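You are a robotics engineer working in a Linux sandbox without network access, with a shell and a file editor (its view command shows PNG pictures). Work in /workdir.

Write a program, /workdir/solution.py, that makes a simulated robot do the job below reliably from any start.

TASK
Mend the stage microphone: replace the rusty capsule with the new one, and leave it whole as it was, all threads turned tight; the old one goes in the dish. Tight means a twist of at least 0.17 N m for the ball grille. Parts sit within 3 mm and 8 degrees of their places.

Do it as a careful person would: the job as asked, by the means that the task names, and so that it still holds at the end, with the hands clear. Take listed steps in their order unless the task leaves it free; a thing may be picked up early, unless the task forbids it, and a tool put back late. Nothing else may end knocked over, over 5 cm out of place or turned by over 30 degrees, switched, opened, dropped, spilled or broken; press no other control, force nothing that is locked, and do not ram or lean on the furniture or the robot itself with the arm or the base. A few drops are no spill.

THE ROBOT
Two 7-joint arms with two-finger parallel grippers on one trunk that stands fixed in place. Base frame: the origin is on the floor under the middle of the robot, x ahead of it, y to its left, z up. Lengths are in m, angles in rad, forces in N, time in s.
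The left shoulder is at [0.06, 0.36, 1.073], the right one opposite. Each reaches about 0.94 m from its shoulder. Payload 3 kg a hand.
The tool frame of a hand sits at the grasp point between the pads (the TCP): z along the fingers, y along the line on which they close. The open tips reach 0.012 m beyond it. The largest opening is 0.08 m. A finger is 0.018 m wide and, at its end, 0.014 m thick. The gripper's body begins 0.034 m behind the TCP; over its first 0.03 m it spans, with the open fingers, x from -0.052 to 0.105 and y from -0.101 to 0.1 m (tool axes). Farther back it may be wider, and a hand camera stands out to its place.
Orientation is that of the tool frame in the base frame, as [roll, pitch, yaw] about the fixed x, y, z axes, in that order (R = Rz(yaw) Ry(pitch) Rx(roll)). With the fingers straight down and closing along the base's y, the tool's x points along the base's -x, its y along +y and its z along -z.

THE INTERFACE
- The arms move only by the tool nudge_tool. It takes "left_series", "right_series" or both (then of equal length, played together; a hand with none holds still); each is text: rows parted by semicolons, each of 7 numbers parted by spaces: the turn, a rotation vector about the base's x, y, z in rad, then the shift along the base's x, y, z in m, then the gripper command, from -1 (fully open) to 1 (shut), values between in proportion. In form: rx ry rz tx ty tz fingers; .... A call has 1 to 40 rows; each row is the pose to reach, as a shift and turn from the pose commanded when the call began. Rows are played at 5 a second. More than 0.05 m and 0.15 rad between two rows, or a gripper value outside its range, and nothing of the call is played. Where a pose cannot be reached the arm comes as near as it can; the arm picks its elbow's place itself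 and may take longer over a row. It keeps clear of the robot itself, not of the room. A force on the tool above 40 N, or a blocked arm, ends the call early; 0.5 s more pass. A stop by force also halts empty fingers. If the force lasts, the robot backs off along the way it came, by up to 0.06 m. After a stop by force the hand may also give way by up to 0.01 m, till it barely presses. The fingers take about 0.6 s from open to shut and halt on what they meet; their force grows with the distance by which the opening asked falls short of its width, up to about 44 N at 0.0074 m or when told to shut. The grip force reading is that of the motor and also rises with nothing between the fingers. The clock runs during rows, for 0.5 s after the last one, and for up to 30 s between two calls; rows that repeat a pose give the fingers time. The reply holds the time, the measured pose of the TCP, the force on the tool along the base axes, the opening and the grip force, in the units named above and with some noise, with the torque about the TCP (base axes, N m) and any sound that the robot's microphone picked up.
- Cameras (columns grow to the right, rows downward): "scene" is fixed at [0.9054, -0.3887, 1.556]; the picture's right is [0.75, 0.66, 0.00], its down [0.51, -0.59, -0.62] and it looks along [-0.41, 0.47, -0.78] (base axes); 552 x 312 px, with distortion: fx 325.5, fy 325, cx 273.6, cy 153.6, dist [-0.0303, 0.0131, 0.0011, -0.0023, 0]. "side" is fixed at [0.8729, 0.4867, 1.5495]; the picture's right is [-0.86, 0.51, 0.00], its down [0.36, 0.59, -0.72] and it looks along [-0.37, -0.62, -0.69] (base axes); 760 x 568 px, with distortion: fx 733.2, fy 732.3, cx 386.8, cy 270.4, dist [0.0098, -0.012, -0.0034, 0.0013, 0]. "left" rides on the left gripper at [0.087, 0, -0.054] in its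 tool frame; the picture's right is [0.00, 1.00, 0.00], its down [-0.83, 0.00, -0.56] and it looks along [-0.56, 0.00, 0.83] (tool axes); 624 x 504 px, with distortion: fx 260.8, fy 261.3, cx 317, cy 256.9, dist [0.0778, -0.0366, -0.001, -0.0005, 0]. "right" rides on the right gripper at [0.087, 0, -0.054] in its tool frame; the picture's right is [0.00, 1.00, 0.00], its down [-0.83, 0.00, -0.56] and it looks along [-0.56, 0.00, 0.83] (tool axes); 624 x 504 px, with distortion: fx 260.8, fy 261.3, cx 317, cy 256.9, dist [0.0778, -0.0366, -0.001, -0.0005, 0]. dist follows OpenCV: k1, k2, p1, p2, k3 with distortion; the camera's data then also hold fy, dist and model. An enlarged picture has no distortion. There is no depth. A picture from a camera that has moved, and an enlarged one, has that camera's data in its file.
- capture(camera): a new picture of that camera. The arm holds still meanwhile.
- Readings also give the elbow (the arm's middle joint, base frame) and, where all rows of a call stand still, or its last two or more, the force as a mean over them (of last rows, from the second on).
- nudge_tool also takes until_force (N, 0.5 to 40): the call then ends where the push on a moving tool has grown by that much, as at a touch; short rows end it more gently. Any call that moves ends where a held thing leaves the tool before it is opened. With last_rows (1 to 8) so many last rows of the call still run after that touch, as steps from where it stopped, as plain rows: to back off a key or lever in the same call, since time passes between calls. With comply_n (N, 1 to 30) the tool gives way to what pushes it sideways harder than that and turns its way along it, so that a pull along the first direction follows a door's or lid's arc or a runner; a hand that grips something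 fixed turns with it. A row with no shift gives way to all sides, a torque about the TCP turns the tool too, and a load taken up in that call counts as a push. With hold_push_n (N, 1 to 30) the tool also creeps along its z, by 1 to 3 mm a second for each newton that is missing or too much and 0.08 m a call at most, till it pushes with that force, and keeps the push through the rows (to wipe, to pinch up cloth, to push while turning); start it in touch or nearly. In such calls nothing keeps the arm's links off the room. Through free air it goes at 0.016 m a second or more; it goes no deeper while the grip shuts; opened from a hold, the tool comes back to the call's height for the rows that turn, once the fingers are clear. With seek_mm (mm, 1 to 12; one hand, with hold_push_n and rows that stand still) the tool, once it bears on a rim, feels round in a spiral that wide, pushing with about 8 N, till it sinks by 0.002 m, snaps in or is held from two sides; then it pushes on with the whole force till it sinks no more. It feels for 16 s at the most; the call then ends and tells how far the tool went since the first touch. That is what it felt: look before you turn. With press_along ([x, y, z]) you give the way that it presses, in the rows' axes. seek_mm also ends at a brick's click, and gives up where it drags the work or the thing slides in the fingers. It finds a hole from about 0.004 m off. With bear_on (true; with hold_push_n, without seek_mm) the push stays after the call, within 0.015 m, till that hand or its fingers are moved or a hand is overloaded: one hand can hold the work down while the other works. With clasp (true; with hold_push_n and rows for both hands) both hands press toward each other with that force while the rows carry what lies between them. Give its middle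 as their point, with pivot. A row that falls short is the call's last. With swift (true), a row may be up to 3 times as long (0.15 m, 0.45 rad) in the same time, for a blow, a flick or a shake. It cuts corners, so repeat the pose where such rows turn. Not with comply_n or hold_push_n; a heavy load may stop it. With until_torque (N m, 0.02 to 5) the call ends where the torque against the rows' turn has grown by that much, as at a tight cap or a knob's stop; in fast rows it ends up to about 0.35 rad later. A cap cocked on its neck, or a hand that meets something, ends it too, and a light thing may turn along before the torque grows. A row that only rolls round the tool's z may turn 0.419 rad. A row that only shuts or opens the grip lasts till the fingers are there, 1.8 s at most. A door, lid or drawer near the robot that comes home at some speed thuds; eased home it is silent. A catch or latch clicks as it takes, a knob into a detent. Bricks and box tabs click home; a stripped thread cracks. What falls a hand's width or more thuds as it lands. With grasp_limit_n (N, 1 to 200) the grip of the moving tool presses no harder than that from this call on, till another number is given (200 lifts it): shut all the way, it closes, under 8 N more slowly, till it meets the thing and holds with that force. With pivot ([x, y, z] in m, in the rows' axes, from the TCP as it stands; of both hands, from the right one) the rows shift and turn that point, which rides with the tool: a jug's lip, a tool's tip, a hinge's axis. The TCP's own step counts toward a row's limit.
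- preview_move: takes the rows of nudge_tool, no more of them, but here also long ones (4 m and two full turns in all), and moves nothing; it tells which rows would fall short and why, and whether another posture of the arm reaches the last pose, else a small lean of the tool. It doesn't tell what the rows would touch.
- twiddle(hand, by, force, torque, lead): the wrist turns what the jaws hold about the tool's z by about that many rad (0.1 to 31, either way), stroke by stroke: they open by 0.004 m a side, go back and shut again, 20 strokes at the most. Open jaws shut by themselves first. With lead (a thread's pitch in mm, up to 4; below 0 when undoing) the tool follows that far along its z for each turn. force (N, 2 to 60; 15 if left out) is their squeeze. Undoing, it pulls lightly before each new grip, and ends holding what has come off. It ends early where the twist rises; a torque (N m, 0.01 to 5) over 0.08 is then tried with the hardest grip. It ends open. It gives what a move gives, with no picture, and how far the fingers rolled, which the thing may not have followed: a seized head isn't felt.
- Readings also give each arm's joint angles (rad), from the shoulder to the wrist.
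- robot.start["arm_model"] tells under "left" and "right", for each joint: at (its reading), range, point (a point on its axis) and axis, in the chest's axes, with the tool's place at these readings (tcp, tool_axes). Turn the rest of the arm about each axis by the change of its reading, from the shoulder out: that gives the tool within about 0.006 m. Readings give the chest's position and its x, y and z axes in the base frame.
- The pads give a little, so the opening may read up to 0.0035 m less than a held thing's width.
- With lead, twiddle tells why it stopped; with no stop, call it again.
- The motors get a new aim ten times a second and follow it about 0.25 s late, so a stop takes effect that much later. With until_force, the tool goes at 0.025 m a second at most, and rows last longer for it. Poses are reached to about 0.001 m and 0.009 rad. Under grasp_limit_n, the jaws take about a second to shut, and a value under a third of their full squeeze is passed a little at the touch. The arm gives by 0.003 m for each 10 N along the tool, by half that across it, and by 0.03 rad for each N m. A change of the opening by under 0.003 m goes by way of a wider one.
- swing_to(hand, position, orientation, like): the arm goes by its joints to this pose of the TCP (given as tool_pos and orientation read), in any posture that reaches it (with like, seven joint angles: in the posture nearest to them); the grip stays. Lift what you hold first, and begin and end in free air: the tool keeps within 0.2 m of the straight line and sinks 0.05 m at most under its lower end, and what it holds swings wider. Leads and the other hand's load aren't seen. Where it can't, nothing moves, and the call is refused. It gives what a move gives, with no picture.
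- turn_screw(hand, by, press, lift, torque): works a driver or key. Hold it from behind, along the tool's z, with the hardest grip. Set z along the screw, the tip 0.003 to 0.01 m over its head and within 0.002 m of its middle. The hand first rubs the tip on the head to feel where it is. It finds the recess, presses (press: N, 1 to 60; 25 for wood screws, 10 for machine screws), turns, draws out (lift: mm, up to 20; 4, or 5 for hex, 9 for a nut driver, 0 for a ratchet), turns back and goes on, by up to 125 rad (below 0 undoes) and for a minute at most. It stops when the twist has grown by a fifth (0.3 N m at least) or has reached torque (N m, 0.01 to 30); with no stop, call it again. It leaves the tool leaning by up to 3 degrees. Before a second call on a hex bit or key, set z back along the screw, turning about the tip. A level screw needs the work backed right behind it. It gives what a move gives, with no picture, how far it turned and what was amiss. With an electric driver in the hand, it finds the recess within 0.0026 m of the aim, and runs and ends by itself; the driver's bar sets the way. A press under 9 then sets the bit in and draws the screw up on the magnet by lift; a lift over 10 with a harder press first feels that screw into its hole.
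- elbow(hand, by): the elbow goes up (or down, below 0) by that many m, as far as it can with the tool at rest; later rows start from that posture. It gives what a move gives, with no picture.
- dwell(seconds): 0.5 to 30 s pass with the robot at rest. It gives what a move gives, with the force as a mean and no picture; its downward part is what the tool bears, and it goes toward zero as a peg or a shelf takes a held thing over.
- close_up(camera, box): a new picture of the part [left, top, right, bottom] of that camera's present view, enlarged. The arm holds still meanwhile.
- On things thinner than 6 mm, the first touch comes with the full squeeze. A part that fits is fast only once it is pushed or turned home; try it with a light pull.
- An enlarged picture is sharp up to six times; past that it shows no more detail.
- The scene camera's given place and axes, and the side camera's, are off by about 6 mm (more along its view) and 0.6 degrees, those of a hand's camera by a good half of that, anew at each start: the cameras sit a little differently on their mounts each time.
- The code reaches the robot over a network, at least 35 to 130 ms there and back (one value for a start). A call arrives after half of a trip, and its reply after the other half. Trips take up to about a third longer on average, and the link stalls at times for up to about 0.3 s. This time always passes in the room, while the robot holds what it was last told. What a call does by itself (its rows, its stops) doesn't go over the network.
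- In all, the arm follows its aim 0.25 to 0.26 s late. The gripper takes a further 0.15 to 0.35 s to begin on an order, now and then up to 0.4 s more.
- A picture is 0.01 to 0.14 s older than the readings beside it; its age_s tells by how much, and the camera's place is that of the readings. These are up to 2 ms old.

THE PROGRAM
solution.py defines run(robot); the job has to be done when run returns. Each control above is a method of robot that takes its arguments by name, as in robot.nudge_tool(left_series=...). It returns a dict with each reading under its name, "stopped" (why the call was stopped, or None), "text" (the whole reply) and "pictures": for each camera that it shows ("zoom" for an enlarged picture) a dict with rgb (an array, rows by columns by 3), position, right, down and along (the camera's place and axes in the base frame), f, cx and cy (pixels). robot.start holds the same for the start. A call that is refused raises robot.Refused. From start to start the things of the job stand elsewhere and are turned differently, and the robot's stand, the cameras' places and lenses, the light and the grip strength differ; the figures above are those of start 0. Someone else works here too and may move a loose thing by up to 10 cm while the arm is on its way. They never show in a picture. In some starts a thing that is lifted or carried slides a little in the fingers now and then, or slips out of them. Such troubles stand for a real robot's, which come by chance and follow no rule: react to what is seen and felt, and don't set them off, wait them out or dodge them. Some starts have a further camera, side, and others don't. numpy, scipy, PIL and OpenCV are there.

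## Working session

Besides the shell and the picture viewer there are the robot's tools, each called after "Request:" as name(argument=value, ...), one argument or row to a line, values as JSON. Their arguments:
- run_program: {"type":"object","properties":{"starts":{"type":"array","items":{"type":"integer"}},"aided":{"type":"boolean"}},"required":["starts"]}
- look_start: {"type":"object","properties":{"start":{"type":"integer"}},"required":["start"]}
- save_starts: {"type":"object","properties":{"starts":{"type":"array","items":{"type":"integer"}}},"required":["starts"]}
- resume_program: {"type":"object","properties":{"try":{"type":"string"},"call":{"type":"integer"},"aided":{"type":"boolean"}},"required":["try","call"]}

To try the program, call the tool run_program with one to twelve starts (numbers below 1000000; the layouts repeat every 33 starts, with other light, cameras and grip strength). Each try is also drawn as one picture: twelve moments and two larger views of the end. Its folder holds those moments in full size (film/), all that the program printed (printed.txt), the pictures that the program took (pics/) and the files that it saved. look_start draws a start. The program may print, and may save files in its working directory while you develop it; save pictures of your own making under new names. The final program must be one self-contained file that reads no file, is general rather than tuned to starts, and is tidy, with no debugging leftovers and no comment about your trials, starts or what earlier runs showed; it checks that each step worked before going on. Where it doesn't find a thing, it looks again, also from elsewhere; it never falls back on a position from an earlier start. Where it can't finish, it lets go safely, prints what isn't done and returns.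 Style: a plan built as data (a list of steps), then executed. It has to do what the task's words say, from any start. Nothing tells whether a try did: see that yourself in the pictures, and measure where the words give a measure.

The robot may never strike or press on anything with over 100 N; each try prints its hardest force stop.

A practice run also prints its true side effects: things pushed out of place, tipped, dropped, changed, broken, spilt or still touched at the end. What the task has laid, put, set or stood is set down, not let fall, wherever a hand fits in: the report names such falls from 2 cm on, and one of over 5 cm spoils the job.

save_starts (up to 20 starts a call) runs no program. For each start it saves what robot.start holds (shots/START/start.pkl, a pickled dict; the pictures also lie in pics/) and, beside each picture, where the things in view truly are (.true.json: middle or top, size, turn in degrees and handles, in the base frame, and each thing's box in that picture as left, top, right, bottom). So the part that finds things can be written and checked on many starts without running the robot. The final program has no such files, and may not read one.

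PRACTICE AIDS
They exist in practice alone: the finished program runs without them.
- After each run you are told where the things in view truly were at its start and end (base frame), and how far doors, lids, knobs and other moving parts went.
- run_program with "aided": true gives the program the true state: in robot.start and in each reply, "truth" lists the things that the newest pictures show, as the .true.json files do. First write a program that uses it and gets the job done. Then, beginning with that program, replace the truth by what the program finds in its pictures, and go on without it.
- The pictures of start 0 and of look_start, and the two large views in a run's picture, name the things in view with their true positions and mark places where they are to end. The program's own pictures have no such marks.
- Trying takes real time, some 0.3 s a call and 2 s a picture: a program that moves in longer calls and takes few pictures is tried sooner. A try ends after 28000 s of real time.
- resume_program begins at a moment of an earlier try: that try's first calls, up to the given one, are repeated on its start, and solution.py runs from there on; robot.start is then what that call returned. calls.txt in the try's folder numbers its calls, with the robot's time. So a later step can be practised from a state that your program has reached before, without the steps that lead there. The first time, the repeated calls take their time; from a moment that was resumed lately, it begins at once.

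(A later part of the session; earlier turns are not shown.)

Request:
run_program(
  starts=[1,3,5,6,7,8,9,10,11,12,13,14],
  aided=true,
)

```text
start 1: the program ran to its end; ended at 315 s after 168 calls; force stops 0; side effects: sm capsule is still touched; picture: runs/017_start1/film.png
truly, at the start (base frame, m): stage microphone handle middle [0.785, 0.199, 0.82], turned -117.0 degrees; new capsule middle [0.786, 0.039, 0.766], turned -22.0 degrees; ball grille middle [0.785, 0.199, 0.907], turned -117.0 degrees; scrap top [0.84, -0.095, 0.754], turned -90.0 degrees
truly, at the end (base frame, m): stage microphone handle middle [0.784, 0.199, 0.82], turned -117.0 degrees; new capsule middle [0.778, 0.201, 0.918], turned -16.0 degrees; foam liner middle [0.751, 0.45, 0.764], turned -39.0 degrees; ball grille middle [0.75, 0.351, 0.777], turned -56.0 degrees; rusty capsule middle [0.845, -0.095, 0.77], turned 119.0 degrees; scrap top [0.84, -0.095, 0.754], turned -90.0 degrees; battery middle [1.0, 0.15, 0.757], turned -104.0 degrees; charger switch middle [1.007, 0.286, 0.78], turned to -12.0 degrees (shut -12.0, open 12.0); marker middle [0.958, 0.349, 0.757], turned -86.0 degrees; battery middle [1.01, 0.183, 0.757], turned -82.0 degrees; second spring contact middle [1.035, 0.24, 0.776], slid to -0.0 (shut 0.0, open 0.004); first spring contact middle [1.035, 0.28, 0.776], slid to -0.0 (shut 0.0, open 0.004); battery charger middle [1.042, 0.26, 0.765], turned -90.0 degrees; tin lid middle [1.0, 0.01, 0.778], turned -90.0 degrees; pick tin middle [1.0, 0.01, 0.765], turned -90.0 degrees; battery middle [1.051, 0.101, 0.757], turned -66.0 degrees
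truly, parts that move: charger switch turns from -12 (shut) to 12 (open) degrees: -12 at the start, -12 to -12 on the way, -12 at the end; second spring contact slides from 0 (shut) to 4 (open) mm: -0 at the start, -0 to -0 on the way, -0 at the end; first spring contact slides from 0 (shut) to 4 (open) mm: -0 at the start, -0 to -0 on the way, -0 at the end; top drawer unit drawer slides from 0 (shut) to 405 (open) mm: 0 at the start, 0 to 0 on the way, 0 at the end; dock switch turns from -12 (shut) to 12 (open) degrees: -12 at the start, -12 to -12 on the way, -12 at the end
#147 While trying to plug the new capsule in: the new capsule can't be made out between the fingers.
#156 While trying to plug the new capsule in: the new capsule can't be made out between the fingers.
#168 While trying to plug the new capsule in: the new capsule did not go on.
#168 Not done: plug the new capsule in; put the liner back; put the grille back; screw the grille tight; draw back and check the dish.

start 3: the program ran to its end; ended at 387 s after 219 calls; force stops 0; side effects: none; picture: runs/017_start3/film.png
truly, at the start (base frame, m): stage microphone handle middle [0.773, 0.223, 0.82], turned -57.0 degrees; new capsule middle [0.73, 0.085, 0.766], turned 48.0 degrees; ball grille middle [0.773, 0.223, 0.907], turned -57.0 degrees; scrap top [0.79, -0.045, 0.754], turned -90.0 degrees
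truly, at the end (base frame, m): stage microphone handle middle [0.777, 0.227, 0.82], turned -66.0 degrees; new capsule middle [0.777, 0.227, 0.897], turned 80.0 degrees; ball grille middle [0.777, 0.227, 0.907], turned -76.0 degrees; rusty capsule middle [0.771, -0.037, 0.77], turned -73.0 degrees; scrap top [0.79, -0.045, 0.754], turned -90.0 degrees
truly, parts that move: charger switch turns from -12 (shut) to 12 (open) degrees: -12 at the start, -12 to -12 on the way, -12 at the end; second spring contact slides from 0 (shut) to 4 (open) mm: -0 at the start, -0 to -0 on the way, -0 at the end; first spring contact slides from 0 (shut) to 4 (open) mm: -0 at the start, -0 to -0 on the way, -0 at the end; top drawer unit drawer slides from 0 (shut) to 405 (open) mm: 0 at the start, 0 to 0 on the way, 0 at the end
#110 While trying to plug the new capsule in: the new capsule did not go on.
#122 While trying to plug the new capsule in: the new capsule did not go on.
#214 The ball grille was tightened with 0.30 N m.
#219 The microphone is mended, and the rusty capsule is in the dish.

start 5: the program ran to its end; ended at 235 s after 133 calls; force stops 0; side effects: sm capsule is still touched; picture: runs/017_start5/film.png
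truly, at the start (base frame, m): stage microphone handle middle [0.721, 0.093, 0.82], turned -124.0 degrees; new capsule middle [0.717, -0.04, 0.766], turned 146.0 degrees; ball grille middle [0.721, 0.093, 0.907], turned -124.0 degrees; scrap top [0.79, -0.145, 0.754], turned -90.0 degrees; dish middle [0.79, -0.145, 0.761], turned -90.0 degrees
truly, at the end (base frame, m): stage microphone handle middle [0.721, 0.094, 0.82], turned -124.0 degrees; new capsule middle [0.721, 0.093, 0.913], turned 170.0 degrees; foam liner middle [0.701, 0.344, 0.764], turned -42.0 degrees; ball grille middle [0.7, 0.244, 0.777], turned -1.0 degrees; rusty capsule middle [0.774, -0.135, 0.77], turned -144.0 degrees; scrap top [0.79, -0.145, 0.754], turned -90.0 degrees; battery middle [0.95, 0.1, 0.757], turned -104.0 degrees; battery middle [0.96, 0.133, 0.757], turned -82.0 degrees; dish middle [0.79, -0.145, 0.761], turned -90.0 degrees; tin lid middle [0.95, -0.04, 0.778], turned -90.0 degrees; charger switch middle [0.957, 0.236, 0.78], turned to -12.0 degrees (shut -12.0, open 12.0); pick tin middle [0.95, -0.04, 0.765], turned -90.0 degrees; second spring contact middle [0.985, 0.19, 0.776], slid to -0.0 (shut 0.0, open 0.004); marker middle [0.908, 0.298, 0.757], turned -86.0 degrees; battery middle [1.001, 0.051, 0.757], turned -66.0 degrees; battery charger middle [0.993, 0.21, 0.765], turned -90.0 degrees
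truly, parts that move: charger switch turns from -12 (shut) to 12 (open) degrees: -12 at the start, -12 to -12 on the way, -12 at the end; second spring contact slides from 0 (shut) to 4 (open) mm: -0 at the start, -0 to -0 on the way, -0 at the end; top drawer unit drawer slides from 0 (shut) to 405 (open) mm: 0 at the start, 0 to 0 on the way, 0 at the end
#109 While trying to plug the new capsule in: the new capsule can't be made out between the fingers.
#121 While trying to plug the new capsule in: the new capsule did not go on.
#133 While trying to plug the new capsule in: the new capsule did not go on.
#133 Not done: plug the new capsule in; put the liner back; put the grille back; screw the grille tight; draw back and check the dish.

start 6: the program ran to its end; ended at 404 s after 215 calls; force stops 0; side effects: none; picture: runs/017_start6/film.png
truly, at the start (base frame, m): stage microphone handle middle [0.8, 0.098, 0.82], turned -90.0 degrees; new capsule middle [0.812, 0.006, 0.766], turned 166.0 degrees; ball grille middle [0.8, 0.098, 0.907], turned -90.0 degrees; scrap top [0.722, -0.047, 0.754], turned -180.0 degrees; dish middle [0.722, -0.047, 0.761], turned -180.0 degrees
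truly, at the end (base frame, m): stage microphone handle middle [0.801, 0.1, 0.82], turned -95.0 degrees; new capsule middle [0.801, 0.1, 0.897], turned -167.0 degrees; ball grille middle [0.801, 0.1, 0.907], turned 146.0 degrees; rusty capsule middle [0.725, -0.049, 0.77], turned -98.0 degrees; scrap top [0.722, -0.047, 0.754], turned -180.0 degrees
truly, parts that move: charger switch turns from -12 (shut) to 12 (open) degrees: -12 at the start, -12 to -12 on the way, -12 at the end; second spring contact slides from 0 (shut) to 4 (open) mm: -0 at the start, -0 to -0 on the way, -0 at the end; first spring contact slides from 0 (shut) to 4 (open) mm: -0 at the start, -0 to -0 on the way, -0 at the end; top drawer unit drawer slides from 0 (shut) to 405 (open) mm: 0 at the start, 0 to 0 on the way, 0 at the end
#149 While trying to put the grille back: the ball grille did not go on.
#210 The ball grille was tightened with 0.31 N m.
#215 The microphone is mended, and the rusty capsule is in the dish.

start 7: the program ran to its end; ended at 235 s after 134 calls; force stops 0; side effects: sm capsule is still touched; picture: runs/017_start7/film.png
truly, at the start (base frame, m): stage microphone handle middle [0.733, 0.075, 0.82], turned -66.0 degrees; new capsule middle [0.769, -0.078, 0.766], turned 10.0 degrees; ball grille middle [0.733, 0.075, 0.907], turned -66.0 degrees; scrap top [0.74, -0.195, 0.754], turned -90.0 degrees; dish middle [0.74, -0.195, 0.761], turned -90.0 degrees
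truly, at the end (base frame, m): stage microphone handle middle [0.733, 0.075, 0.82], turned -66.0 degrees; new capsule middle [0.733, 0.074, 0.914], turned 17.0 degrees; foam liner middle [0.75, 0.227, 0.764], turned -38.0 degrees; ball grille middle [0.65, 0.204, 0.777], turned 8.0 degrees; rusty capsule middle [0.733, -0.19, 0.77], turned -81.0 degrees; scrap top [0.74, -0.195, 0.754], turned -90.0 degrees; battery middle [0.9, 0.05, 0.757], turned -104.0 degrees; battery middle [0.91, 0.083, 0.757], turned -82.0 degrees; charger switch middle [0.907, 0.186, 0.78], turned to -12.0 degrees (shut -12.0, open 12.0); marker middle [0.858, 0.248, 0.757], turned -86.0 degrees; tin lid middle [0.9, -0.09, 0.778], turned -90.0 degrees; battery charger middle [0.943, 0.16, 0.765], turned -90.0 degrees; battery middle [0.951, 0.001, 0.757], turned -66.0 degrees; pick tin middle [0.9, -0.09, 0.765], turned -90.0 degrees; dish middle [0.74, -0.195, 0.761], turned -90.0 degrees; battery middle [1.004, 0.042, 0.757], turned -28.0 degrees
truly, parts that move: charger switch turns from -12 (shut) to 12 (open) degrees: -12 at the start, -12 to -12 on the way, -12 at the end; second spring contact slides from 0 (shut) to 4 (open) mm: -0 at the start, -0 to -0 on the way, -0 at the end; first spring contact slides from 0 (shut) to 4 (open) mm: -0 at the start, -0 to -0 on the way, -0 at the end; top drawer unit drawer slides from 0 (shut) to 405 (open) mm: 0 at the start, 0 to 0 on the way, 0 at the end
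#110 While trying to plug the new capsule in: the new capsule did not go on.
#122 While trying to plug the new capsule in: the new capsule did not go on.
#134 While trying to plug the new capsule in: the new capsule did not go on.
#134 Not done: plug the new capsule in; put the liner back; put the grille back; screw the grille tight; draw back and check the dish.

start 8: the program ran to its end; ended at 162 s after 93 calls; force stops 0; side effects: none; picture: runs/017_start8/film.png
truly, at the start (base frame, m): stage microphone handle middle [0.679, 0.226, 0.82], turned -88.0 degrees; new capsule middle [0.822, 0.133, 0.766], turned -166.0 degrees; ball grille middle [0.679, 0.226, 0.907], turned -88.0 degrees; scrap top [0.69, -0.045, 0.754], turned -90.0 degrees; dish middle [0.69, -0.045, 0.761], turned -90.0 degrees; guitar pick middle [0.819, -0.019, 0.751], turned -90.0 degrees; tin lid middle [0.85, 0.06, 0.778], turned -90.0 degrees
truly, at the end (base frame, m): stage microphone handle middle [0.676, 0.226, 0.82], turned -88.0 degrees; new capsule middle [0.822, 0.133, 0.766], turned -166.0 degrees; ball grille middle [0.597, 0.357, 0.777], turned 7.0 degrees; rusty capsule middle [0.677, 0.226, 0.897], turned -87.0 degrees; scrap top [0.69, -0.045, 0.754], turned -90.0 degrees; battery middle [0.85, 0.2, 0.757], turned -104.0 degrees; battery middle [0.86, 0.233, 0.757], turned -82.0 degrees; charger switch middle [0.857, 0.336, 0.78], turned to -12.0 degrees (shut -12.0, open 12.0); second spring contact middle [0.885, 0.29, 0.776], slid to -0.0 (shut 0.0, open 0.004); marker middle [0.808, 0.398, 0.757], turned -86.0 degrees; first spring contact middle [0.885, 0.33, 0.776], slid to -0.0 (shut 0.0, open 0.004); tin lid middle [0.85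, 0.06, 0.778], turned -90.0 degrees; battery charger middle [0.893, 0.31, 0.765], turned -90.0 degrees; battery middle [0.901, 0.151, 0.757], turned -66.0 degrees; pick tin middle [0.85, 0.06, 0.765], turned -90.0 degrees; dish middle [0.69, -0.045, 0.761], turned -90.0 degrees
truly, parts that move: charger switch turns from -12 (shut) to 12 (open) degrees: -12 at the start, -12 to -12 on the way, -12 at the end; second spring contact slides from 0 (shut) to 4 (open) mm: -0 at the start, -0 to -0 on the way, -0 at the end; first spring contact slides from 0 (shut) to 4 (open) mm: -0 at the start, -0 to -0 on the way, -0 at the end; top drawer unit drawer slides from 0 (shut) to 405 (open) mm: 0 at the start, 0 to 0 on the way, 0 at the end
#77 While trying to set the liner aside: the foam liner is not where it was.
#85 While trying to set the liner aside: the foam liner is not where it was.
#93 While trying to set the liner aside: the foam liner is not where it was.
#93 Not done: set the liner aside; put the rusty capsule in the dish; plug the new capsule in; put the liner back; put the grille back; screw the grille tight; draw back and check the dish.

start 9: the program ran to its end; ended at 277 s after 142 calls; force stops 0; side effects: sm capsule is still touched; picture: runs/017_start9/film.png
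truly, at the start (base frame, m): stage microphone handle middle [0.768, 0.089, 0.82], turned -42.0 degrees; new capsule middle [0.744, -0.056, 0.766], turned -165.0 degrees; ball grille middle [0.768, 0.089, 0.907], turned -42.0 degrees; scrap top [0.79, -0.145, 0.754], turned -90.0 degrees
truly, at the end (base frame, m): stage microphone handle middle [0.767, 0.089, 0.82], turned -42.0 degrees; new capsule middle [0.744, 0.1, 0.963], turned -130.0 degrees; foam liner middle [0.668, -0.024, 0.764], turned -30.0 degrees; ball grille middle [0.705, 0.228, 0.777], turned 127.0 degrees; rusty capsule middle [0.794, -0.144, 0.77], turned -41.0 degrees; scrap top [0.79, -0.145, 0.754], turned -90.0 degrees; battery middle [0.95, 0.1, 0.757], turned -104.0 degrees; battery middle [0.96, 0.133, 0.757], turned -82.0 degrees; tin lid middle [0.95, -0.04, 0.778], turned -90.0 degrees; charger switch middle [0.957, 0.236, 0.78], turned to -12.0 degrees (shut -12.0, open 12.0); second spring contact middle [0.985, 0.19, 0.776], slid to -0.0 (shut 0.0, open 0.004); pick tin middle [0.95, -0.04, 0.765], turned -90.0 degrees; dish middle [0.79, -0.145, 0.761], turned -90.0 degrees; marker middle [0.908, 0.298, 0.757], turned -86.0 degrees; first spring contact middle [0.985, 0.23, 0.776], slid to -0.0 (shut 0.0, open 0.004); battery middle [1.001, 0.051, 0.757], turned -66.0 degrees
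truly, parts that move: charger switch turns from -12 (shut) to 12 (open) degrees: -12 at the start, -12 to -12 on the way, -12 at the end; second spring contact slides from 0 (shut) to 4 (open) mm: -0 at the start, -0 to -0 on the way, -0 at the end; first spring contact slides from 0 (shut) to 4 (open) mm: -0 at the start, -0 to -0 on the way, -0 at the end; top drawer unit drawer slides from 0 (shut) to 405 (open) mm: 0 at the start, 0 to 0 on the way, 0 at the end
#124 While trying to plug the new capsule in: the new capsule did not go on.
#133 While trying to plug the new capsule in: the new capsule can't be made out between the fingers.
#142 While trying to plug the new capsule in: the new capsule can't be made out between the fingers.
#142 Not done: plug the new capsule in; put the liner back; put the grille back; screw the grille tight; draw back and check the dish.

start 10: the program ran to its end; ended at 374 s after 212 calls; force stops 0; side effects: none; picture: runs/017_start10/film.png
truly, at the start (base frame, m): stage microphone handle middle [0.664, 0.073, 0.82], turned -84.0 degrees; new capsule middle [0.794, 0.112, 0.766], turned 61.0 degrees; ball grille middle [0.664, 0.073, 0.907], turned -84.0 degrees; scrap top [0.728, -0.114, 0.754], turned 165.0 degrees; dish middle [0.728, -0.114, 0.761], turned 165.0 degrees
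truly, at the end (base frame, m): stage microphone handle middle [0.663, 0.074, 0.82], turned -83.0 degrees; new capsule middle [0.663, 0.074, 0.897], turned 42.0 degrees; ball grille middle [0.663, 0.074, 0.907], turned -57.0 degrees; rusty capsule middle [0.719, -0.109, 0.77], turned -87.0 degrees; scrap top [0.728, -0.114, 0.754], turned 165.0 degrees
truly, parts that move: charger switch turns from -12 (shut) to 12 (open) degrees: -12 at the start, -12 to -12 on the way, -12 at the end; top drawer unit drawer slides from 0 (shut) to 405 (open) mm: 0 at the start, 0 to 0 on the way, 0 at the end; second spring contact slides from 0 (shut) to 4 (open) mm: -0 at the start, -0 to -0 on the way, -0 at the end; first spring contact slides from 0 (shut) to 4 (open) mm: -0 at the start, -0 to -0 on the way, -0 at the end
#106 While trying to plug the new capsule in: the new capsule can't be made out between the fingers.
#133 While trying to put the liner back: the foam liner did not go on.
#207 The ball grille was tightened with 0.43 N m.
#212 The microphone is mended, and the rusty capsule is in the dish.

start 11: the program ran to its end; ended at 368 s after 197 calls; force stops 0; side effects: none; picture: runs/017_start11/film.png
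truly, at the start (base frame, m): stage microphone handle middle [0.801, 0.237, 0.82], turned -155.0 degrees; new capsule middle [0.684, 0.102, 0.766], turned 11.0 degrees; ball grille middle [0.801, 0.237, 0.907], turned -155.0 degrees; scrap top [0.79, 0.005, 0.754], turned -90.0 degrees; dish middle [0.79, 0.005, 0.761], turned -90.0 degrees
truly, at the end (base frame, m): stage microphone handle middle [0.803, 0.238, 0.82], turned -155.0 degrees; new capsule middle [0.804, 0.238, 0.897], turned 23.0 degrees; ball grille middle [0.803, 0.238, 0.907], turned -101.0 degrees; rusty capsule middle [0.792, 0.004, 0.77], turned -166.0 degrees; scrap top [0.79, 0.005, 0.754], turned -90.0 degrees
truly, parts that move: charger switch turns from -12 (shut) to 12 (open) degrees: -12 at the start, -12 to -12 on the way, -12 at the end; second spring contact slides from 0 (shut) to 4 (open) mm: -0 at the start, -0 to -0 on the way, -0 at the end; first spring contact slides from 0 (shut) to 4 (open) mm: -0 at the start, -0 to -0 on the way, -0 at the end; top drawer unit drawer slides from 0 (shut) to 405 (open) mm: 0 at the start, 0 to 0 on the way, 0 at the end
#193 The ball grille was tightened with 0.32 N m.
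#197 The microphone is mended, and the rusty capsule is in the dish.

start 12: the program ran to its end; ended at 247 s after 134 calls; force stops 0; side effects: sm capsule is still touched; picture: runs/017_start12/film.png
truly, at the start (base frame, m): stage microphone handle middle [0.763, 0.168, 0.82], turned -129.0 degrees; new capsule middle [0.708, -0.005, 0.766], turned 31.0 degrees; ball grille middle [0.763, 0.168, 0.907], turned -129.0 degrees; scrap top [0.74, -0.095, 0.754], turned -90.0 degrees; dish middle [0.74, -0.095, 0.761], turned -90.0 degrees; guitar pick middle [0.869, -0.069, 0.751], turned -90.0 degrees
truly, at the end (base frame, m): stage microphone handle middle [0.771, 0.153, 0.82], turned -107.0 degrees; new capsule middle [0.769, 0.15, 0.963], turned 100.0 degrees; foam liner middle [0.742, 0.305, 0.764], turned -28.0 degrees; ball grille middle [0.656, 0.253, 0.777], turned -150.0 degrees; rusty capsule middle [0.731, -0.088, 0.77], turned -124.0 degrees; scrap top [0.74, -0.095, 0.754], turned -90.0 degrees; battery middle [0.9, 0.15, 0.757], turned -104.0 degrees; battery middle [0.91, 0.183, 0.757], turned -82.0 degrees; tin lid middle [0.9, 0.01, 0.778], turned -90.0 degrees; second spring contact middle [0.935, 0.24, 0.776], slid to -0.0 (shut 0.0, open 0.004); charger switch middle [0.907, 0.286, 0.78], turned to -12.0 degrees (shut -12.0, open 12.0); battery middle [0.951, 0.101, 0.757], turned -66.0 degrees; pick tin middle [0.9, 0.01, 0.765], turned -90.0 degrees; battery charger middle [0.943, 0.26, 0.765], turned -90.0 degrees; marker middle [0.858, 0.348, 0.757], turned -86.0 degrees; battery middle [1.004, 0.142, 0.757], turned -28.0 degrees
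truly, parts that move: charger switch turns from -12 (shut) to 12 (open) degrees: -12 at the start, -12 to -12 on the way, -12 at the end; second spring contact slides from 0 (shut) to 4 (open) mm: -0 at the start, -0 to -0 on the way, -0 at the end; first spring contact slides from 0 (shut) to 4 (open) mm: -0 at the start, -0 to -0 on the way, -0 at the end; top drawer unit drawer slides from 0 (shut) to 405 (open) mm: 0 at the start, 0 to 0 on the way, 0 at the end
#116 While trying to plug the new capsule in: the new capsule can't be made out between the fingers.
#125 While trying to plug the new capsule in: the new capsule can't be made out between the fingers.
#134 While trying to plug the new capsule in: the new capsule can't be made out between the fingers.
#134 Not done: plug the new capsule in; put the liner back; put the grille back; screw the grille tight; draw back and check the dish.

start 13: the program ran to its end; ended at 381 s after 202 calls; force stops 0; side effects: none; picture: runs/017_start13/film.png
truly, at the start (base frame, m): stage microphone handle middle [0.747, 0.21, 0.82], turned -113.0 degrees; new capsule middle [0.826, 0.036, 0.766], turned -122.0 degrees; ball grille middle [0.747, 0.21, 0.907], turned -113.0 degrees; scrap top [0.79, -0.095, 0.754], turned -90.0 degrees
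truly, at the end (base frame, m): stage microphone handle middle [0.748, 0.211, 0.82], turned -113.0 degrees; new capsule middle [0.748, 0.211, 0.897], turned 62.0 degrees; ball grille middle [0.748, 0.211, 0.907], turned -24.0 degrees; rusty capsule middle [0.78, -0.09, 0.77], turned -129.0 degrees; scrap top [0.79, -0.095, 0.754], turned -90.0 degrees
truly, parts that move: charger switch turns from -12 (shut) to 12 (open) degrees: -12 at the start, -12 to -12 on the way, -12 at the end; second spring contact slides from 0 (shut) to 4 (open) mm: -0 at the start, -0 to -0 on the way, -0 at the end; first spring contact slides from 0 (shut) to 4 (open) mm: -0 at the start, -0 to -0 on the way, -0 at the end; top drawer unit drawer slides from 0 (shut) to 405 (open) mm: 0 at the start, 0 to 0 on the way, 0 at the end
#197 The ball grille was tightened with 0.36 N m.
#202 The microphone is mended, and the rusty capsule is in the dish.

start 14: the program ran to its end; ended at 352 s after 196 calls; force stops 0; side effects: none; picture: runs/017_start14/film.png
truly, at the start (base frame, m): stage microphone handle middle [0.764, 0.127, 0.82], turned -100.0 degrees; new capsule middle [0.824, -0.01, 0.766], turned -57.0 degrees; ball grille middle [0.764, 0.127, 0.907], turned -100.0 degrees; scrap top [0.79, -0.095, 0.754], turned -90.0 degrees
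truly, at the end (base frame, m): stage microphone handle middle [0.763, 0.128, 0.82], turned -100.0 degrees; new capsule middle [0.763, 0.128, 0.897], turned -47.0 degrees; ball grille middle [0.763, 0.128, 0.907], turned -64.0 degrees; rusty capsule middle [0.78, -0.091, 0.77], turned -118.0 degrees; scrap top [0.79, -0.096, 0.754], turned -91.0 degrees
truly, parts that move: charger switch turns from -12 (shut) to 12 (open) degrees: -12 at the start, -12 to -12 on the way, -12 at the end; second spring contact slides from 0 (shut) to 4 (open) mm: -0 at the start, -0 to -0 on the way, -0 at the end; first spring contact slides from 0 (shut) to 4 (open) mm: -0 at the start, -0 to -0 on the way, -0 at the end; top drawer unit drawer slides from 0 (shut) to 405 (open) mm: 0 at the start, 0 to 0 on the way, 0 at the end
#191 The ball grille was tightened with 0.44 N m.
#196 The microphone is mended, and the rusty capsule is in the dish.
```

```bash
cd /workdir && ls && wc -l src/* && cat src/e_job.py
```

```text
base.py
build.sh
dv.py
e1.py
e2.py
e3.py
e4.py
e5.py
e6.py
e7.py
e8.py
e9.py
ed.py
lg.sh
lib_dev.py
mont.py
pics
runs
shots
solution.py
src
start0
t_aff.py
t_cal.py
t_col.py
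t_dim.py
t_dim2.py
t_dim3.py
t_fit.py
t_hand.py
t_map.py
v
vis0.py
  109 src/a_geom.py
  266 src/b_vision.py
   90 src/c_map.py
  196 src/d_arm.py
  453 src/e_job.py
   62 src/z_dev.py
 1176 total

# -------------------------------------------------------------------------------------- the job

LEANS = np.radians([0, 10, -10, 20, -20, 30, -30, 40, -40, 50, -50])
SPINS = [turn(angle * UP) for angle in np.linspace(0, 2 * np.pi, 24, endpoint=False)]
GOOD_FIT = {GRILLE: 0.4, SOCKET: 0.5}
TIGHT = 0.17
FULL_SQUEEZE = 200


class Option(NamedTuple):
    cost: float
    frame: Frame = None
    pose: Pose = None


def cheapest(options):
    return min(options, key=lambda option: option[0], default=Option(np.inf))


def grasp_of(part, lean):
    """The part's pose in the tool's axes when the fingers lean by that much against its axis."""
    axis = np.array([-np.sin(lean), 0, -np.cos(lean)])
    return Pose(-part.grip * axis, axis)


def measure(arm, part, guesses, margin=0.016, **priors):
    """The part's pose from one enlarged picture, or None where it is near none of the guesses."""
    view = arm.close_up(np.mean([guess.at(part.middle) for guess in guesses], axis=0), 1.3 * part.radius + margin)
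    if part in (GRILLE, SOCKET):
        priors["tilt"] = 1e-3
    starts = guesses[:1] + [shift_onto_colour(part, view, guess) for guess in guesses]
    fit = max((fit_outline(part, [view], start, **priors) for start in starts), key=lambda each: each.quality)
    if fit.quality < GOOD_FIT.get(part, 0.65):
        return None
    return GRILLE.centred(fit.pose.at(GRILLE.middle), mesh_axis(view, fit.pose)) if part is GRILLE else fit.pose


class Room:
    """What a hand has to keep clear of while it handles one part."""

    def __init__(self, job, part):
        self.points = hand_points(opening_for(part))
        self.solid, self.clutter = np.full(GRID.shape[:2], 0.001), job.clutter.copy()
        self.clutter[level_distance(GRID, job.dish) < 1.7 * DISH_RADIUS] = DISH_HEIGHT
        self.clutter[level_distance(GRID, job.dish) < DISH_RADIUS] = DISH_FLOOR
        columns = [(job.stand, STAND_RADIUS, STAND_HEIGHT), (job.stand, 0.02, SOCKET.seat)]
        for other in (NEW, RUSTY, LINER, GRILLE):
            middle = job.pose(other).at(other.middle)
            if other is part:
                self.clutter[level_distance(GRID, middle) < part.radius + 0.01] = 0
            else:
                columns.append((middle, other.radius, middle[2] - DESK + other.height - other.middle))
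        for middle, radius, height in columns:
            self.solid = np.maximum(self.solid, height * (level_distance(GRID, middle) < radius + 0.002))
        self.margins = [(3, self.clutter), (1, cv2.dilate(self.clutter, disc(4))),
                        (10, cv2.dilate(self.solid, disc(3))), (3, cv2.dilate(self.solid, disc(8)))]

    def crowding(self, frame):
        points = frame.outward(self.points)
        cells, heights = cell_of(points), points[:, 2] - DESK
        if np.any(self.solid[cells] > heights):
            return np.inf
        return sum(weight * np.sqrt(np.mean(tops[cells] > heights)) for weight, tops in self.margins)

    def cost(self, arm, frame):
        lean, yaw = arm.lean_and_yaw(frame)
        overreach = arm.overreach(frame)
        if overreach > 0 or length(lean) > 1.0 or abs(yaw - arm.middle_yaw(frame.origin)) > ROLL_RANGE:
            return np.inf
        return (self.crowding(frame) + length(lean) + 0.3 * ramp(overreach, -0.015, 0)
                + 0.08 * abs(yaw - arm.bearing(frame.origin)))

    def options(self, arm, in_hand, pose):
        """The tool frames, all round the part's axis, that hold it in that pose."""
        for spin in SPINS:
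            frame = tool_for(in_hand, pose, frame_about(pose.axis) @ spin @ frame_about(in_hand.axis).T)
            frame = frame.shifted(max(DESK + 0.017 - frame.origin[2], 0) * UP)
            yield Option(self.cost(arm, frame), frame, pose)

    def best(self, arm, in_hand, poses):
        """The best way to hold the part in one of these poses; the earlier ones are preferred."""
        return cheapest(option._replace(cost=option.cost + 0.15 * rank)
                        for rank, pose in enumerate(poses) for option in self.options(arm, in_hand, pose))

    def viewpoint(self, arm, point, axes, distance):
        """A free tool frame with these axes that has the point before the fingers."""
        frame = arm.drawn_in(Frame(point - distance * axes[:, 2], axes))
        for _ in range(20):
            if np.isfinite(self.crowding(frame.shifted(-0.01 * UP))):
                break
            frame = arm.drawn_in(frame.shifted(0.01 * UP))
        return frame


class Job:
    """What is known of the desk, and the steps. Each step may be called again after a Trouble."""

    def __init__(self, robot):
        self.arms = [Arm(robot, side) for side in ("left", "right")]
        self.stand = self.dish = self.clutter = None
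        self.views = {}
        self.stack = [SOCKET, RUSTY, LINER, GRILLE]
        self.loose = {}

    @property
    def main(self):
        return min(self.arms, key=lambda arm: level_distance(arm.shoulder, self.stand))

    def seat(self, part):
        return Pose(self.stand + part.seat * UP)

    def pose(self, part):
        return self.seat(part) if part in self.stack else self.loose.get(part, Pose(self.stand))

    def holder(self, part):
        return next((arm for arm in self.arms if arm.load is part), None)

    # Finding things

    def park(self, arm, lookout=0):
        inward = -np.sign(arm.shoulder[1])
        place, yaw = [((0.40, 0.03, 0.13), 0.35), ((0.55, 0.12, 0.16), 0.2), ((0.45, 0.15, 0.22), -0.1)][lookout % 3]
        axes = turn(inward * yaw * UP) @ turn([0, -0.25, 0]) @ FINGERS_DOWN
        goal = Frame(arm.shoulder + np.multiply(place, [1, inward, 1]), axes)
        if length(arm.tool.origin - goal.origin) > 0.01:
            arm.travel(goal)

    def make_way(self, arm):
        for other in self.arms:
            if other is not arm:
                self.park(other)

    def survey(self):
        """Finds the microphone, the dish and the loose parts, from up to three lookouts."""
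        missing = {"microphone", "dish"} | {part.name for part in (NEW, RUSTY, LINER, GRILLE)
                                            if part not in self.stack and not self.holder(part)}
        for lookout in range(3):
            for arm in self.arms:
                self.park(arm, lookout)
            self.views = {arm: arm.look() for arm in self.arms}
            views = list(self.views.values())
            stands, dish = peaks(stand_score(views), 0.63), dish_in(views)
            if stands:
                if self.stand is None or level_distance(stands[0], self.stand) > 0.012:
                    self.stand = stands[0]
                missing.discard("microphone")
            if dish is not None:
                self.dish = dish
                missing.discard("dish")
            for part in (NEW, RUSTY, LINER, GRILLE):
                if part.name in missing and self.stand is not None and self.search(part):
                    missing.discard(part.name)
            if not missing:
                self.clutter = clutter_heights(views)
                return
        raise Trouble("not found: " + ", ".join(sorted(missing)))

    def search(self, part):
        """Looks closely at the patches of the part's colour, the nearest to its last place first."""
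        nearness = -level_distance(GRID, self.pose(part).foot)
        candidates = []
        for arm, view in self.views.items():
            score = part_score(part, [view])
            rank = np.where(score > 0.3, score + nearness, -9)
            candidates += [(-rank[cell_of(place)], arm, place) for place in peaks(rank, -1)]
        for _, arm, place in sorted(candidates, key=lambda candidate: candidate[0])[:4]:
            pose = measure(arm, part, [Pose(place)], margin=0.025, lift=0.003)
            if pose and abs(pose.foot[2] - DESK) < 0.015:
                self.loose[part] = pose
                return True
        return False

    def note(self, part, pose):
        if part in self.stack:
            self.stand = at_height(pose.at(part.middle), DESK)
        else:
            self.loose[part] = pose

    def inspect(self, arm, part, axes=None):
        """Brings the hand before the part and measures it."""
        self.make_way(arm)
        guess = self.pose(part)
        axes = turn(arm.bearing(guess.foot) * UP) @ FINGERS_DOWN if axes is None else axes
        room = Room(self, arm.load or part)
        arm.travel(room.viewpoint(arm, guess.at(part.middle), axes, 0.085 if arm.load else 0.065))
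        pose = measure(arm, part, [guess])
        if pose is None:
            raise Trouble(f"the {part.name} is not where it was")
        self.note(part, pose)
        return pose

    def calibrate(self, part, arm=None):
        """Finds how the hand's camera sits on its mount, from views all round one part."""
        arm = arm or self.main
        pose, room, views = self.inspect(arm, part), Room(self, part), []
        middle, height = pose.at(part.middle), DESK + part.seat * (part in self.stack)
        for yaw, distance in ((2.2, 0.07), (0.7, 0.14), (-0.9, 0.06), (-2.4, 0.12)):
            axes = turn((arm.middle_yaw(middle) - arm.roll_sense * yaw) * UP) @ FINGERS_DOWN
            arm.travel(room.viewpoint(arm, middle, axes, distance))
            views.append(arm.close_up(middle, 1.3 * part.radius + 0.016))
        poses = [fit_outline(part, [view], shift_onto_colour(part, view, pose), tilt=0.03).pose for view in views]
        guess = Pose(at_height(np.mean([single.foot for single in poses], axis=0), height), pose.axis)
        offset = np.mean([(guess.foot - single.foot) @ view.camera.axes for single, view in zip(poses, views)], axis=0)
        rough = np.append(offset, np.zeros(3))
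        views = [view.remounted(rough) for view in views]
        fit = fit_outline(part, views, guess, lift=1e-4, tilt=0.03, calibrate=True)
        if fit.quality < GOOD_FIT.get(part, 0.65) or max(length(single.foot - guess.foot) for single in poses) > 0.012:
            raise Trouble(f"the views of the {part.name} do not agree")
        arm.mount, arm.calibrated = arm.mount + rough + fit.remount, True
        self.note(part, fit.pose)

    def measure_load(self, arm):
        foot, axis = arm.load_pose
        pose = measure(arm, arm.load, [Pose(foot - slide * UP, axis) for slide in (0, 0.01, 0.02)], lift=0.008)
        if pose is None:
            raise Trouble(f"the {arm.load.name} can't be made out between the fingers")
        arm.in_hand = Pose(arm.tool.inward(pose.foot), pose.axis @ arm.tool.axes)

    def free_spots(self, arm, part, toward):
        """Bare places on the desk, the nearest to that point first."""
        view = self.views[arm]
        bare = ndimage.median_filter(from_above(view, bare_pixels(view)), 3) > 0.5
        taken = [(self.stand, STAND_RADIUS + 0.02), (self.dish, 1.7 * DISH_RADIUS)]
        taken += [(pose.foot, other.radius) for other, pose in self.loose.items() if other is not part]
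        for middle, radius in taken:
            bare &= level_distance(GRID, middle) > radius
        space = CELL * ndimage.distance_transform_edt(bare)
        usable = (space > 0.04) & (level_distance(GRID, self.stand) < 0.35) & (level_distance(GRID, arm.shoulder) < 0.84)
        score = 6 * np.minimum(space, 0.075) - level_distance(GRID, toward)
        return [Pose(spot) for spot in peaks(np.where(usable, score, -9), -8, 4)]

    # Handling

    def pick(self, part, goals):
        """Takes the part with the hand and grasp that best suit both its place and one of the goals."""
        room, pose = Room(self, part), self.pose(part)
        plans = []
        for arm in self.arms:
            for lean in LEANS:
                in_hand = grasp_of(part, lean)
                here = room.best(arm, in_hand, [pose])
                if np.isfinite(here.cost):
                    there = min(room.best(arm, in_hand, goals).cost, 20)
                    plans.append((here.cost + there + 1.2 * (not arm.calibrated), arm, in_hand, here.frame))
        if not plans:
            raise Trouble(f"no hand can get at the {part.name}")
        _, arm, in_hand, frame = cheapest(plans)
        arm.open(opening_for(part))
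        if not arm.calibrated:
            self.calibrate(part, arm)
        seen = self.inspect(arm, part, frame.axes)
        if level_distance(seen.foot, pose.foot) > 0.012:
            raise Trouble(f"the {part.name} is not where it was")
        frame = tool_for(in_hand, part.centred(seen.at(part.middle)) if seen.tilt < 0.1 else seen, frame.axes)
        if arm.move(frame, 0.005, until_force=4):
            raise Trouble(f"the hand met something on its way to the {part.name}")
        arm.shut(part, part.squeeze)
        self.lift(arm, part, seen)
        return arm

    def lift(self, arm, part, pose):
        arm.load, arm.in_hand = part, Pose(arm.tool.inward(pose.foot), pose.axis @ arm.tool.axes)
        rise = part.entry + 0.008 if part in self.stack else 0.02
        if part in self.stack:
            self.stack.remove(part)
            self.loose[part] = Pose(self.stand)
        arm.move(arm.aim.shifted(rise * UP), 0.006)

    def fetch(self, part, goals):
        """Gets the part into a hand that can bring it to a goal, by way of the desk where need be."""
        for _ in range(3):
            arm = self.holder(part) or self.pick(part, goals)
            option = Room(self, part).best(arm, arm.in_hand, goals)
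            if np.isfinite(option.cost):
                return arm, option
            between_arms = np.mean([each.shoulder for each in self.arms], axis=0)
            self.set_down(arm, Room(self, part).best(arm, arm.in_hand, self.free_spots(arm, part, between_arms)))
        raise Trouble(f"no hand can bring the {part.name} to its place")

    def set_down(self, arm, option):
        """Lowers the load until it stands, and lets go."""
        part = arm.load
        if not np.isfinite(option.cost):
            raise Trouble(f"there is no free place for the {part.name}")
        arm.travel(arm.drawn_in(option.frame.shifted(0.06 * UP)))
        self.measure_load(arm)
        goal = tool_for(arm.in_hand, option.pose, option.frame.axes)
        if arm.move(goal.shifted(0.006 * UP), 0.005, until_force=4):
            raise Trouble(f"something is in the way of the {part.name}")
        if not arm.move(goal.shifted(-0.006 * UP), 0.001, until_force=3):
            raise Trouble(f"the {part.name} found nothing to stand on")
        self.loose[part] = arm.load_pose
        self.let_go(arm)

    def let_go(self, arm):
        arm.open(opening_for(arm.load))
        arm.move(arm.drawn_in(arm.aim.shifted(0.045 * UP)), 0.015)

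    def set_aside(self, part):
        beside = self.stand + 0.15 * unit(at_height(self.main.shoulder, DESK) - self.stand)
        self.set_down(*self.fetch(part, self.free_spots(self.main, part, beside)))

    def in_dish(self, part):
        return part in self.loose and not self.holder(part) and level_distance(self.loose[part].foot, self.dish) < 0.04

    def discard(self, part):
        if not self.in_dish(part):
            nearer = [self.dish - 0.02 * heading(arm.bearing(self.dish)) for arm in self.arms]
            arm, option = self.fetch(part, [Pose(place) for place in [self.dish, *nearer]])
            self.make_way(arm)
            arm.travel(Room(self, part).viewpoint(arm, self.dish, option.frame.axes, 0.22))
            dish = dish_in([arm.look()])
            if dish is None or level_distance(dish, self.dish) > 0.018:
                raise Trouble("the dish is not where it was")
            self.dish = dish
            nearer = [self.dish - shift * heading(arm.bearing(self.dish)) for shift in (0, 0.015, 0.025)]
            self.set_down(*self.fetch(part, [Pose(place) for place in nearer]))

    def mount(self, part):
        """Puts the part on the microphone and sees that it sits there."""
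        arm = self.main
        if part not in self.stack:
            arm, option = self.fetch(part, [self.seat(part)])
            self.inspect(arm, self.stack[-1], option.frame.axes)
            self.measure_load(arm)
            goal = tool_for(arm.in_hand, self.seat(part), option.frame.axes)
            arm.move(goal.shifted((part.entry + 0.004) * UP), 0.015)
            arm.move(goal.shifted(-0.004 * UP), 0.0015, until_force=5)
            if arm.load_pose.foot[2] - self.seat(part).foot[2] > part.play:
                arm.move(goal.shifted((part.entry + 0.008) * UP), 0.006)
                raise Trouble(f"the {part.name} did not go on")
            self.stack.append(part)
            del self.loose[part]
            self.let_go(arm)
        self.check_seat(arm, part, part.play)

    def check_seat(self, arm, part, play):
        pose = self.inspect(arm, part, arm.aim.axes)
        if abs(pose.foot[2] - self.seat(part).foot[2]) > play or pose.tilt > 0.12:
            raise Trouble(f"the {part.name} does not sit in its place")

    # The thread

    def grip_grille(self, arm, rolled, force):
        """Turns the open hand to that part of its range and shuts it round the grille."""
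        arm.roll(rolled - arm.rolled)
        pose = measure(arm, GRILLE, [self.seat(GRILLE)], margin=0.008, lift=0.002)
        if pose is None:
            raise Trouble("the ball grille is not where it was")
        self.note(GRILLE, pose)
        upright = turn(swing(arm.aim.axes[:, 2], -UP)) @ arm.aim.axes
        if arm.move(Frame(pose.at(GRILLE.middle), upright), 0.005, until_force=4):
            raise Trouble("the hand met something on its way to the ball grille")
        arm.shut(GRILLE, force)

    def unscrew(self):
        """Turns the grille until a light pull lifts it. The push keeps the loose stand from turning."""
        arm = self.main
        arm.open(opening_for(GRILLE))
        self.inspect(arm, GRILLE)
        for stroke in range(12):
            self.grip_grille(arm, ROLL_RANGE, GRILLE.squeeze if stroke else FULL_SQUEEZE)
            if stroke == 0:
                arm.move(arm.aim.shifted(-0.0045 * UP), 0.001)
                arm.roll(-0.7, 0.07)
                arm.move(arm.tool, 0.002)
            arm.roll(-ROLL_RANGE - 0.3 - arm.rolled, 0.3, hold_push_n=6)
            resting = arm.tool
            arm.move(resting)
            held_back = arm.move(resting.shifted(0.007 * UP), 0.0006, until_force=4)
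            if not held_back:
                arm.move(resting, 0.002)
            arm.open(opening_for(GRILLE))
            arm.move(Frame(self.seat(GRILLE).at(GRILLE.middle + 0.003), arm.aim.axes))
            if not held_back:
                return
        raise Trouble("the ball grille does not come off")

    def screw_tight(self):
        """Runs the grille down its thread, then turns on in small steps till the twist is high."""
        arm = self.main
        arm.open(opening_for(GRILLE))
        self.inspect(arm, GRILLE)
        for _ in range(10):
            self.grip_grille(arm, -ROLL_RANGE, GRILLE.squeeze)
            home = arm.roll(2 * ROLL_RANGE, 0.25, hold_push_n=5, until_torque=0.12)
            arm.open(opening_for(GRILLE))
            arm.move(Frame(self.seat(GRILLE).at(GRILLE.middle + 0.003), arm.aim.axes))
            if home:
                break
        else:
            raise Trouble("the ball grille does not take its thread")
        self.grip_grille(arm, min(arm.rolled, ROLL_RANGE - 1), FULL_SQUEEZE)
        arm.move(arm.aim.shifted(-0.0045 * UP), 0.001)
        twists = []
        while len(twists) < 16 and max(twists, default=0) < 2 * TIGHT and np.sum(np.array(twists) > 1.25 * TIGHT) < 5:
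            arm.roll(0.06, 0.03)
            twists.append(arm.reading("wrist_torque")[2])
        arm.move(arm.tool, 0.002)
        arm.open(opening_for(GRILLE))
        self.check_seat(arm, GRILLE, 0.0018)
        if max(twists) < 1.25 * TIGHT:
            raise Trouble("the ball grille is not tight")
        print(f"The ball grille was tightened with {max(twists):.2f} N m.")

    def review(self):
        self.survey()
        self.discard(RUSTY)


class Step(NamedTuple):
    what: str
    action: Callable
    arguments: tuple = ()


PLAN = [
    Step("find the microphone, the new capsule and the dish", Job.survey),
    Step("calibrate the hand camera on the grille", Job.calibrate, (GRILLE,)),
    Step("unscrew the grille", Job.unscrew),
    Step("set the grille aside", Job.set_aside, (GRILLE,)),
    Step("set the liner aside", Job.set_aside, (LINER,)),
    Step("put the rusty capsule in the dish", Job.discard, (RUSTY,)),
    Step("plug the new capsule in", Job.mount, (NEW,)),
    Step("put the liner back", Job.mount, (LINER,)),
    Step("put the grille back", Job.mount, (GRILLE,)),
    Step("screw the grille tight", Job.screw_tight),
    Step("draw back and check the dish", Job.review),
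]
ATTEMPTS = 3


def perform(job, step):
    """Does one step; after a trouble it looks over the desk and tries again."""
    for attempt in range(ATTEMPTS):
        try:
            if attempt:
                job.survey()
            step.action(job, *step.arguments)
            return True
        except Trouble as trouble:
            print(f"While trying to {step.what}: {trouble}.")
    return False


def run(robot):
    job = Job(robot)
    for index, step in enumerate(PLAN):
        if not perform(job, step):
            print("Not done: " + "; ".join(left.what for left in PLAN[index:]) + ".")
            return
    print("The microphone is mended, and the rusty capsule is in the dish.")
```

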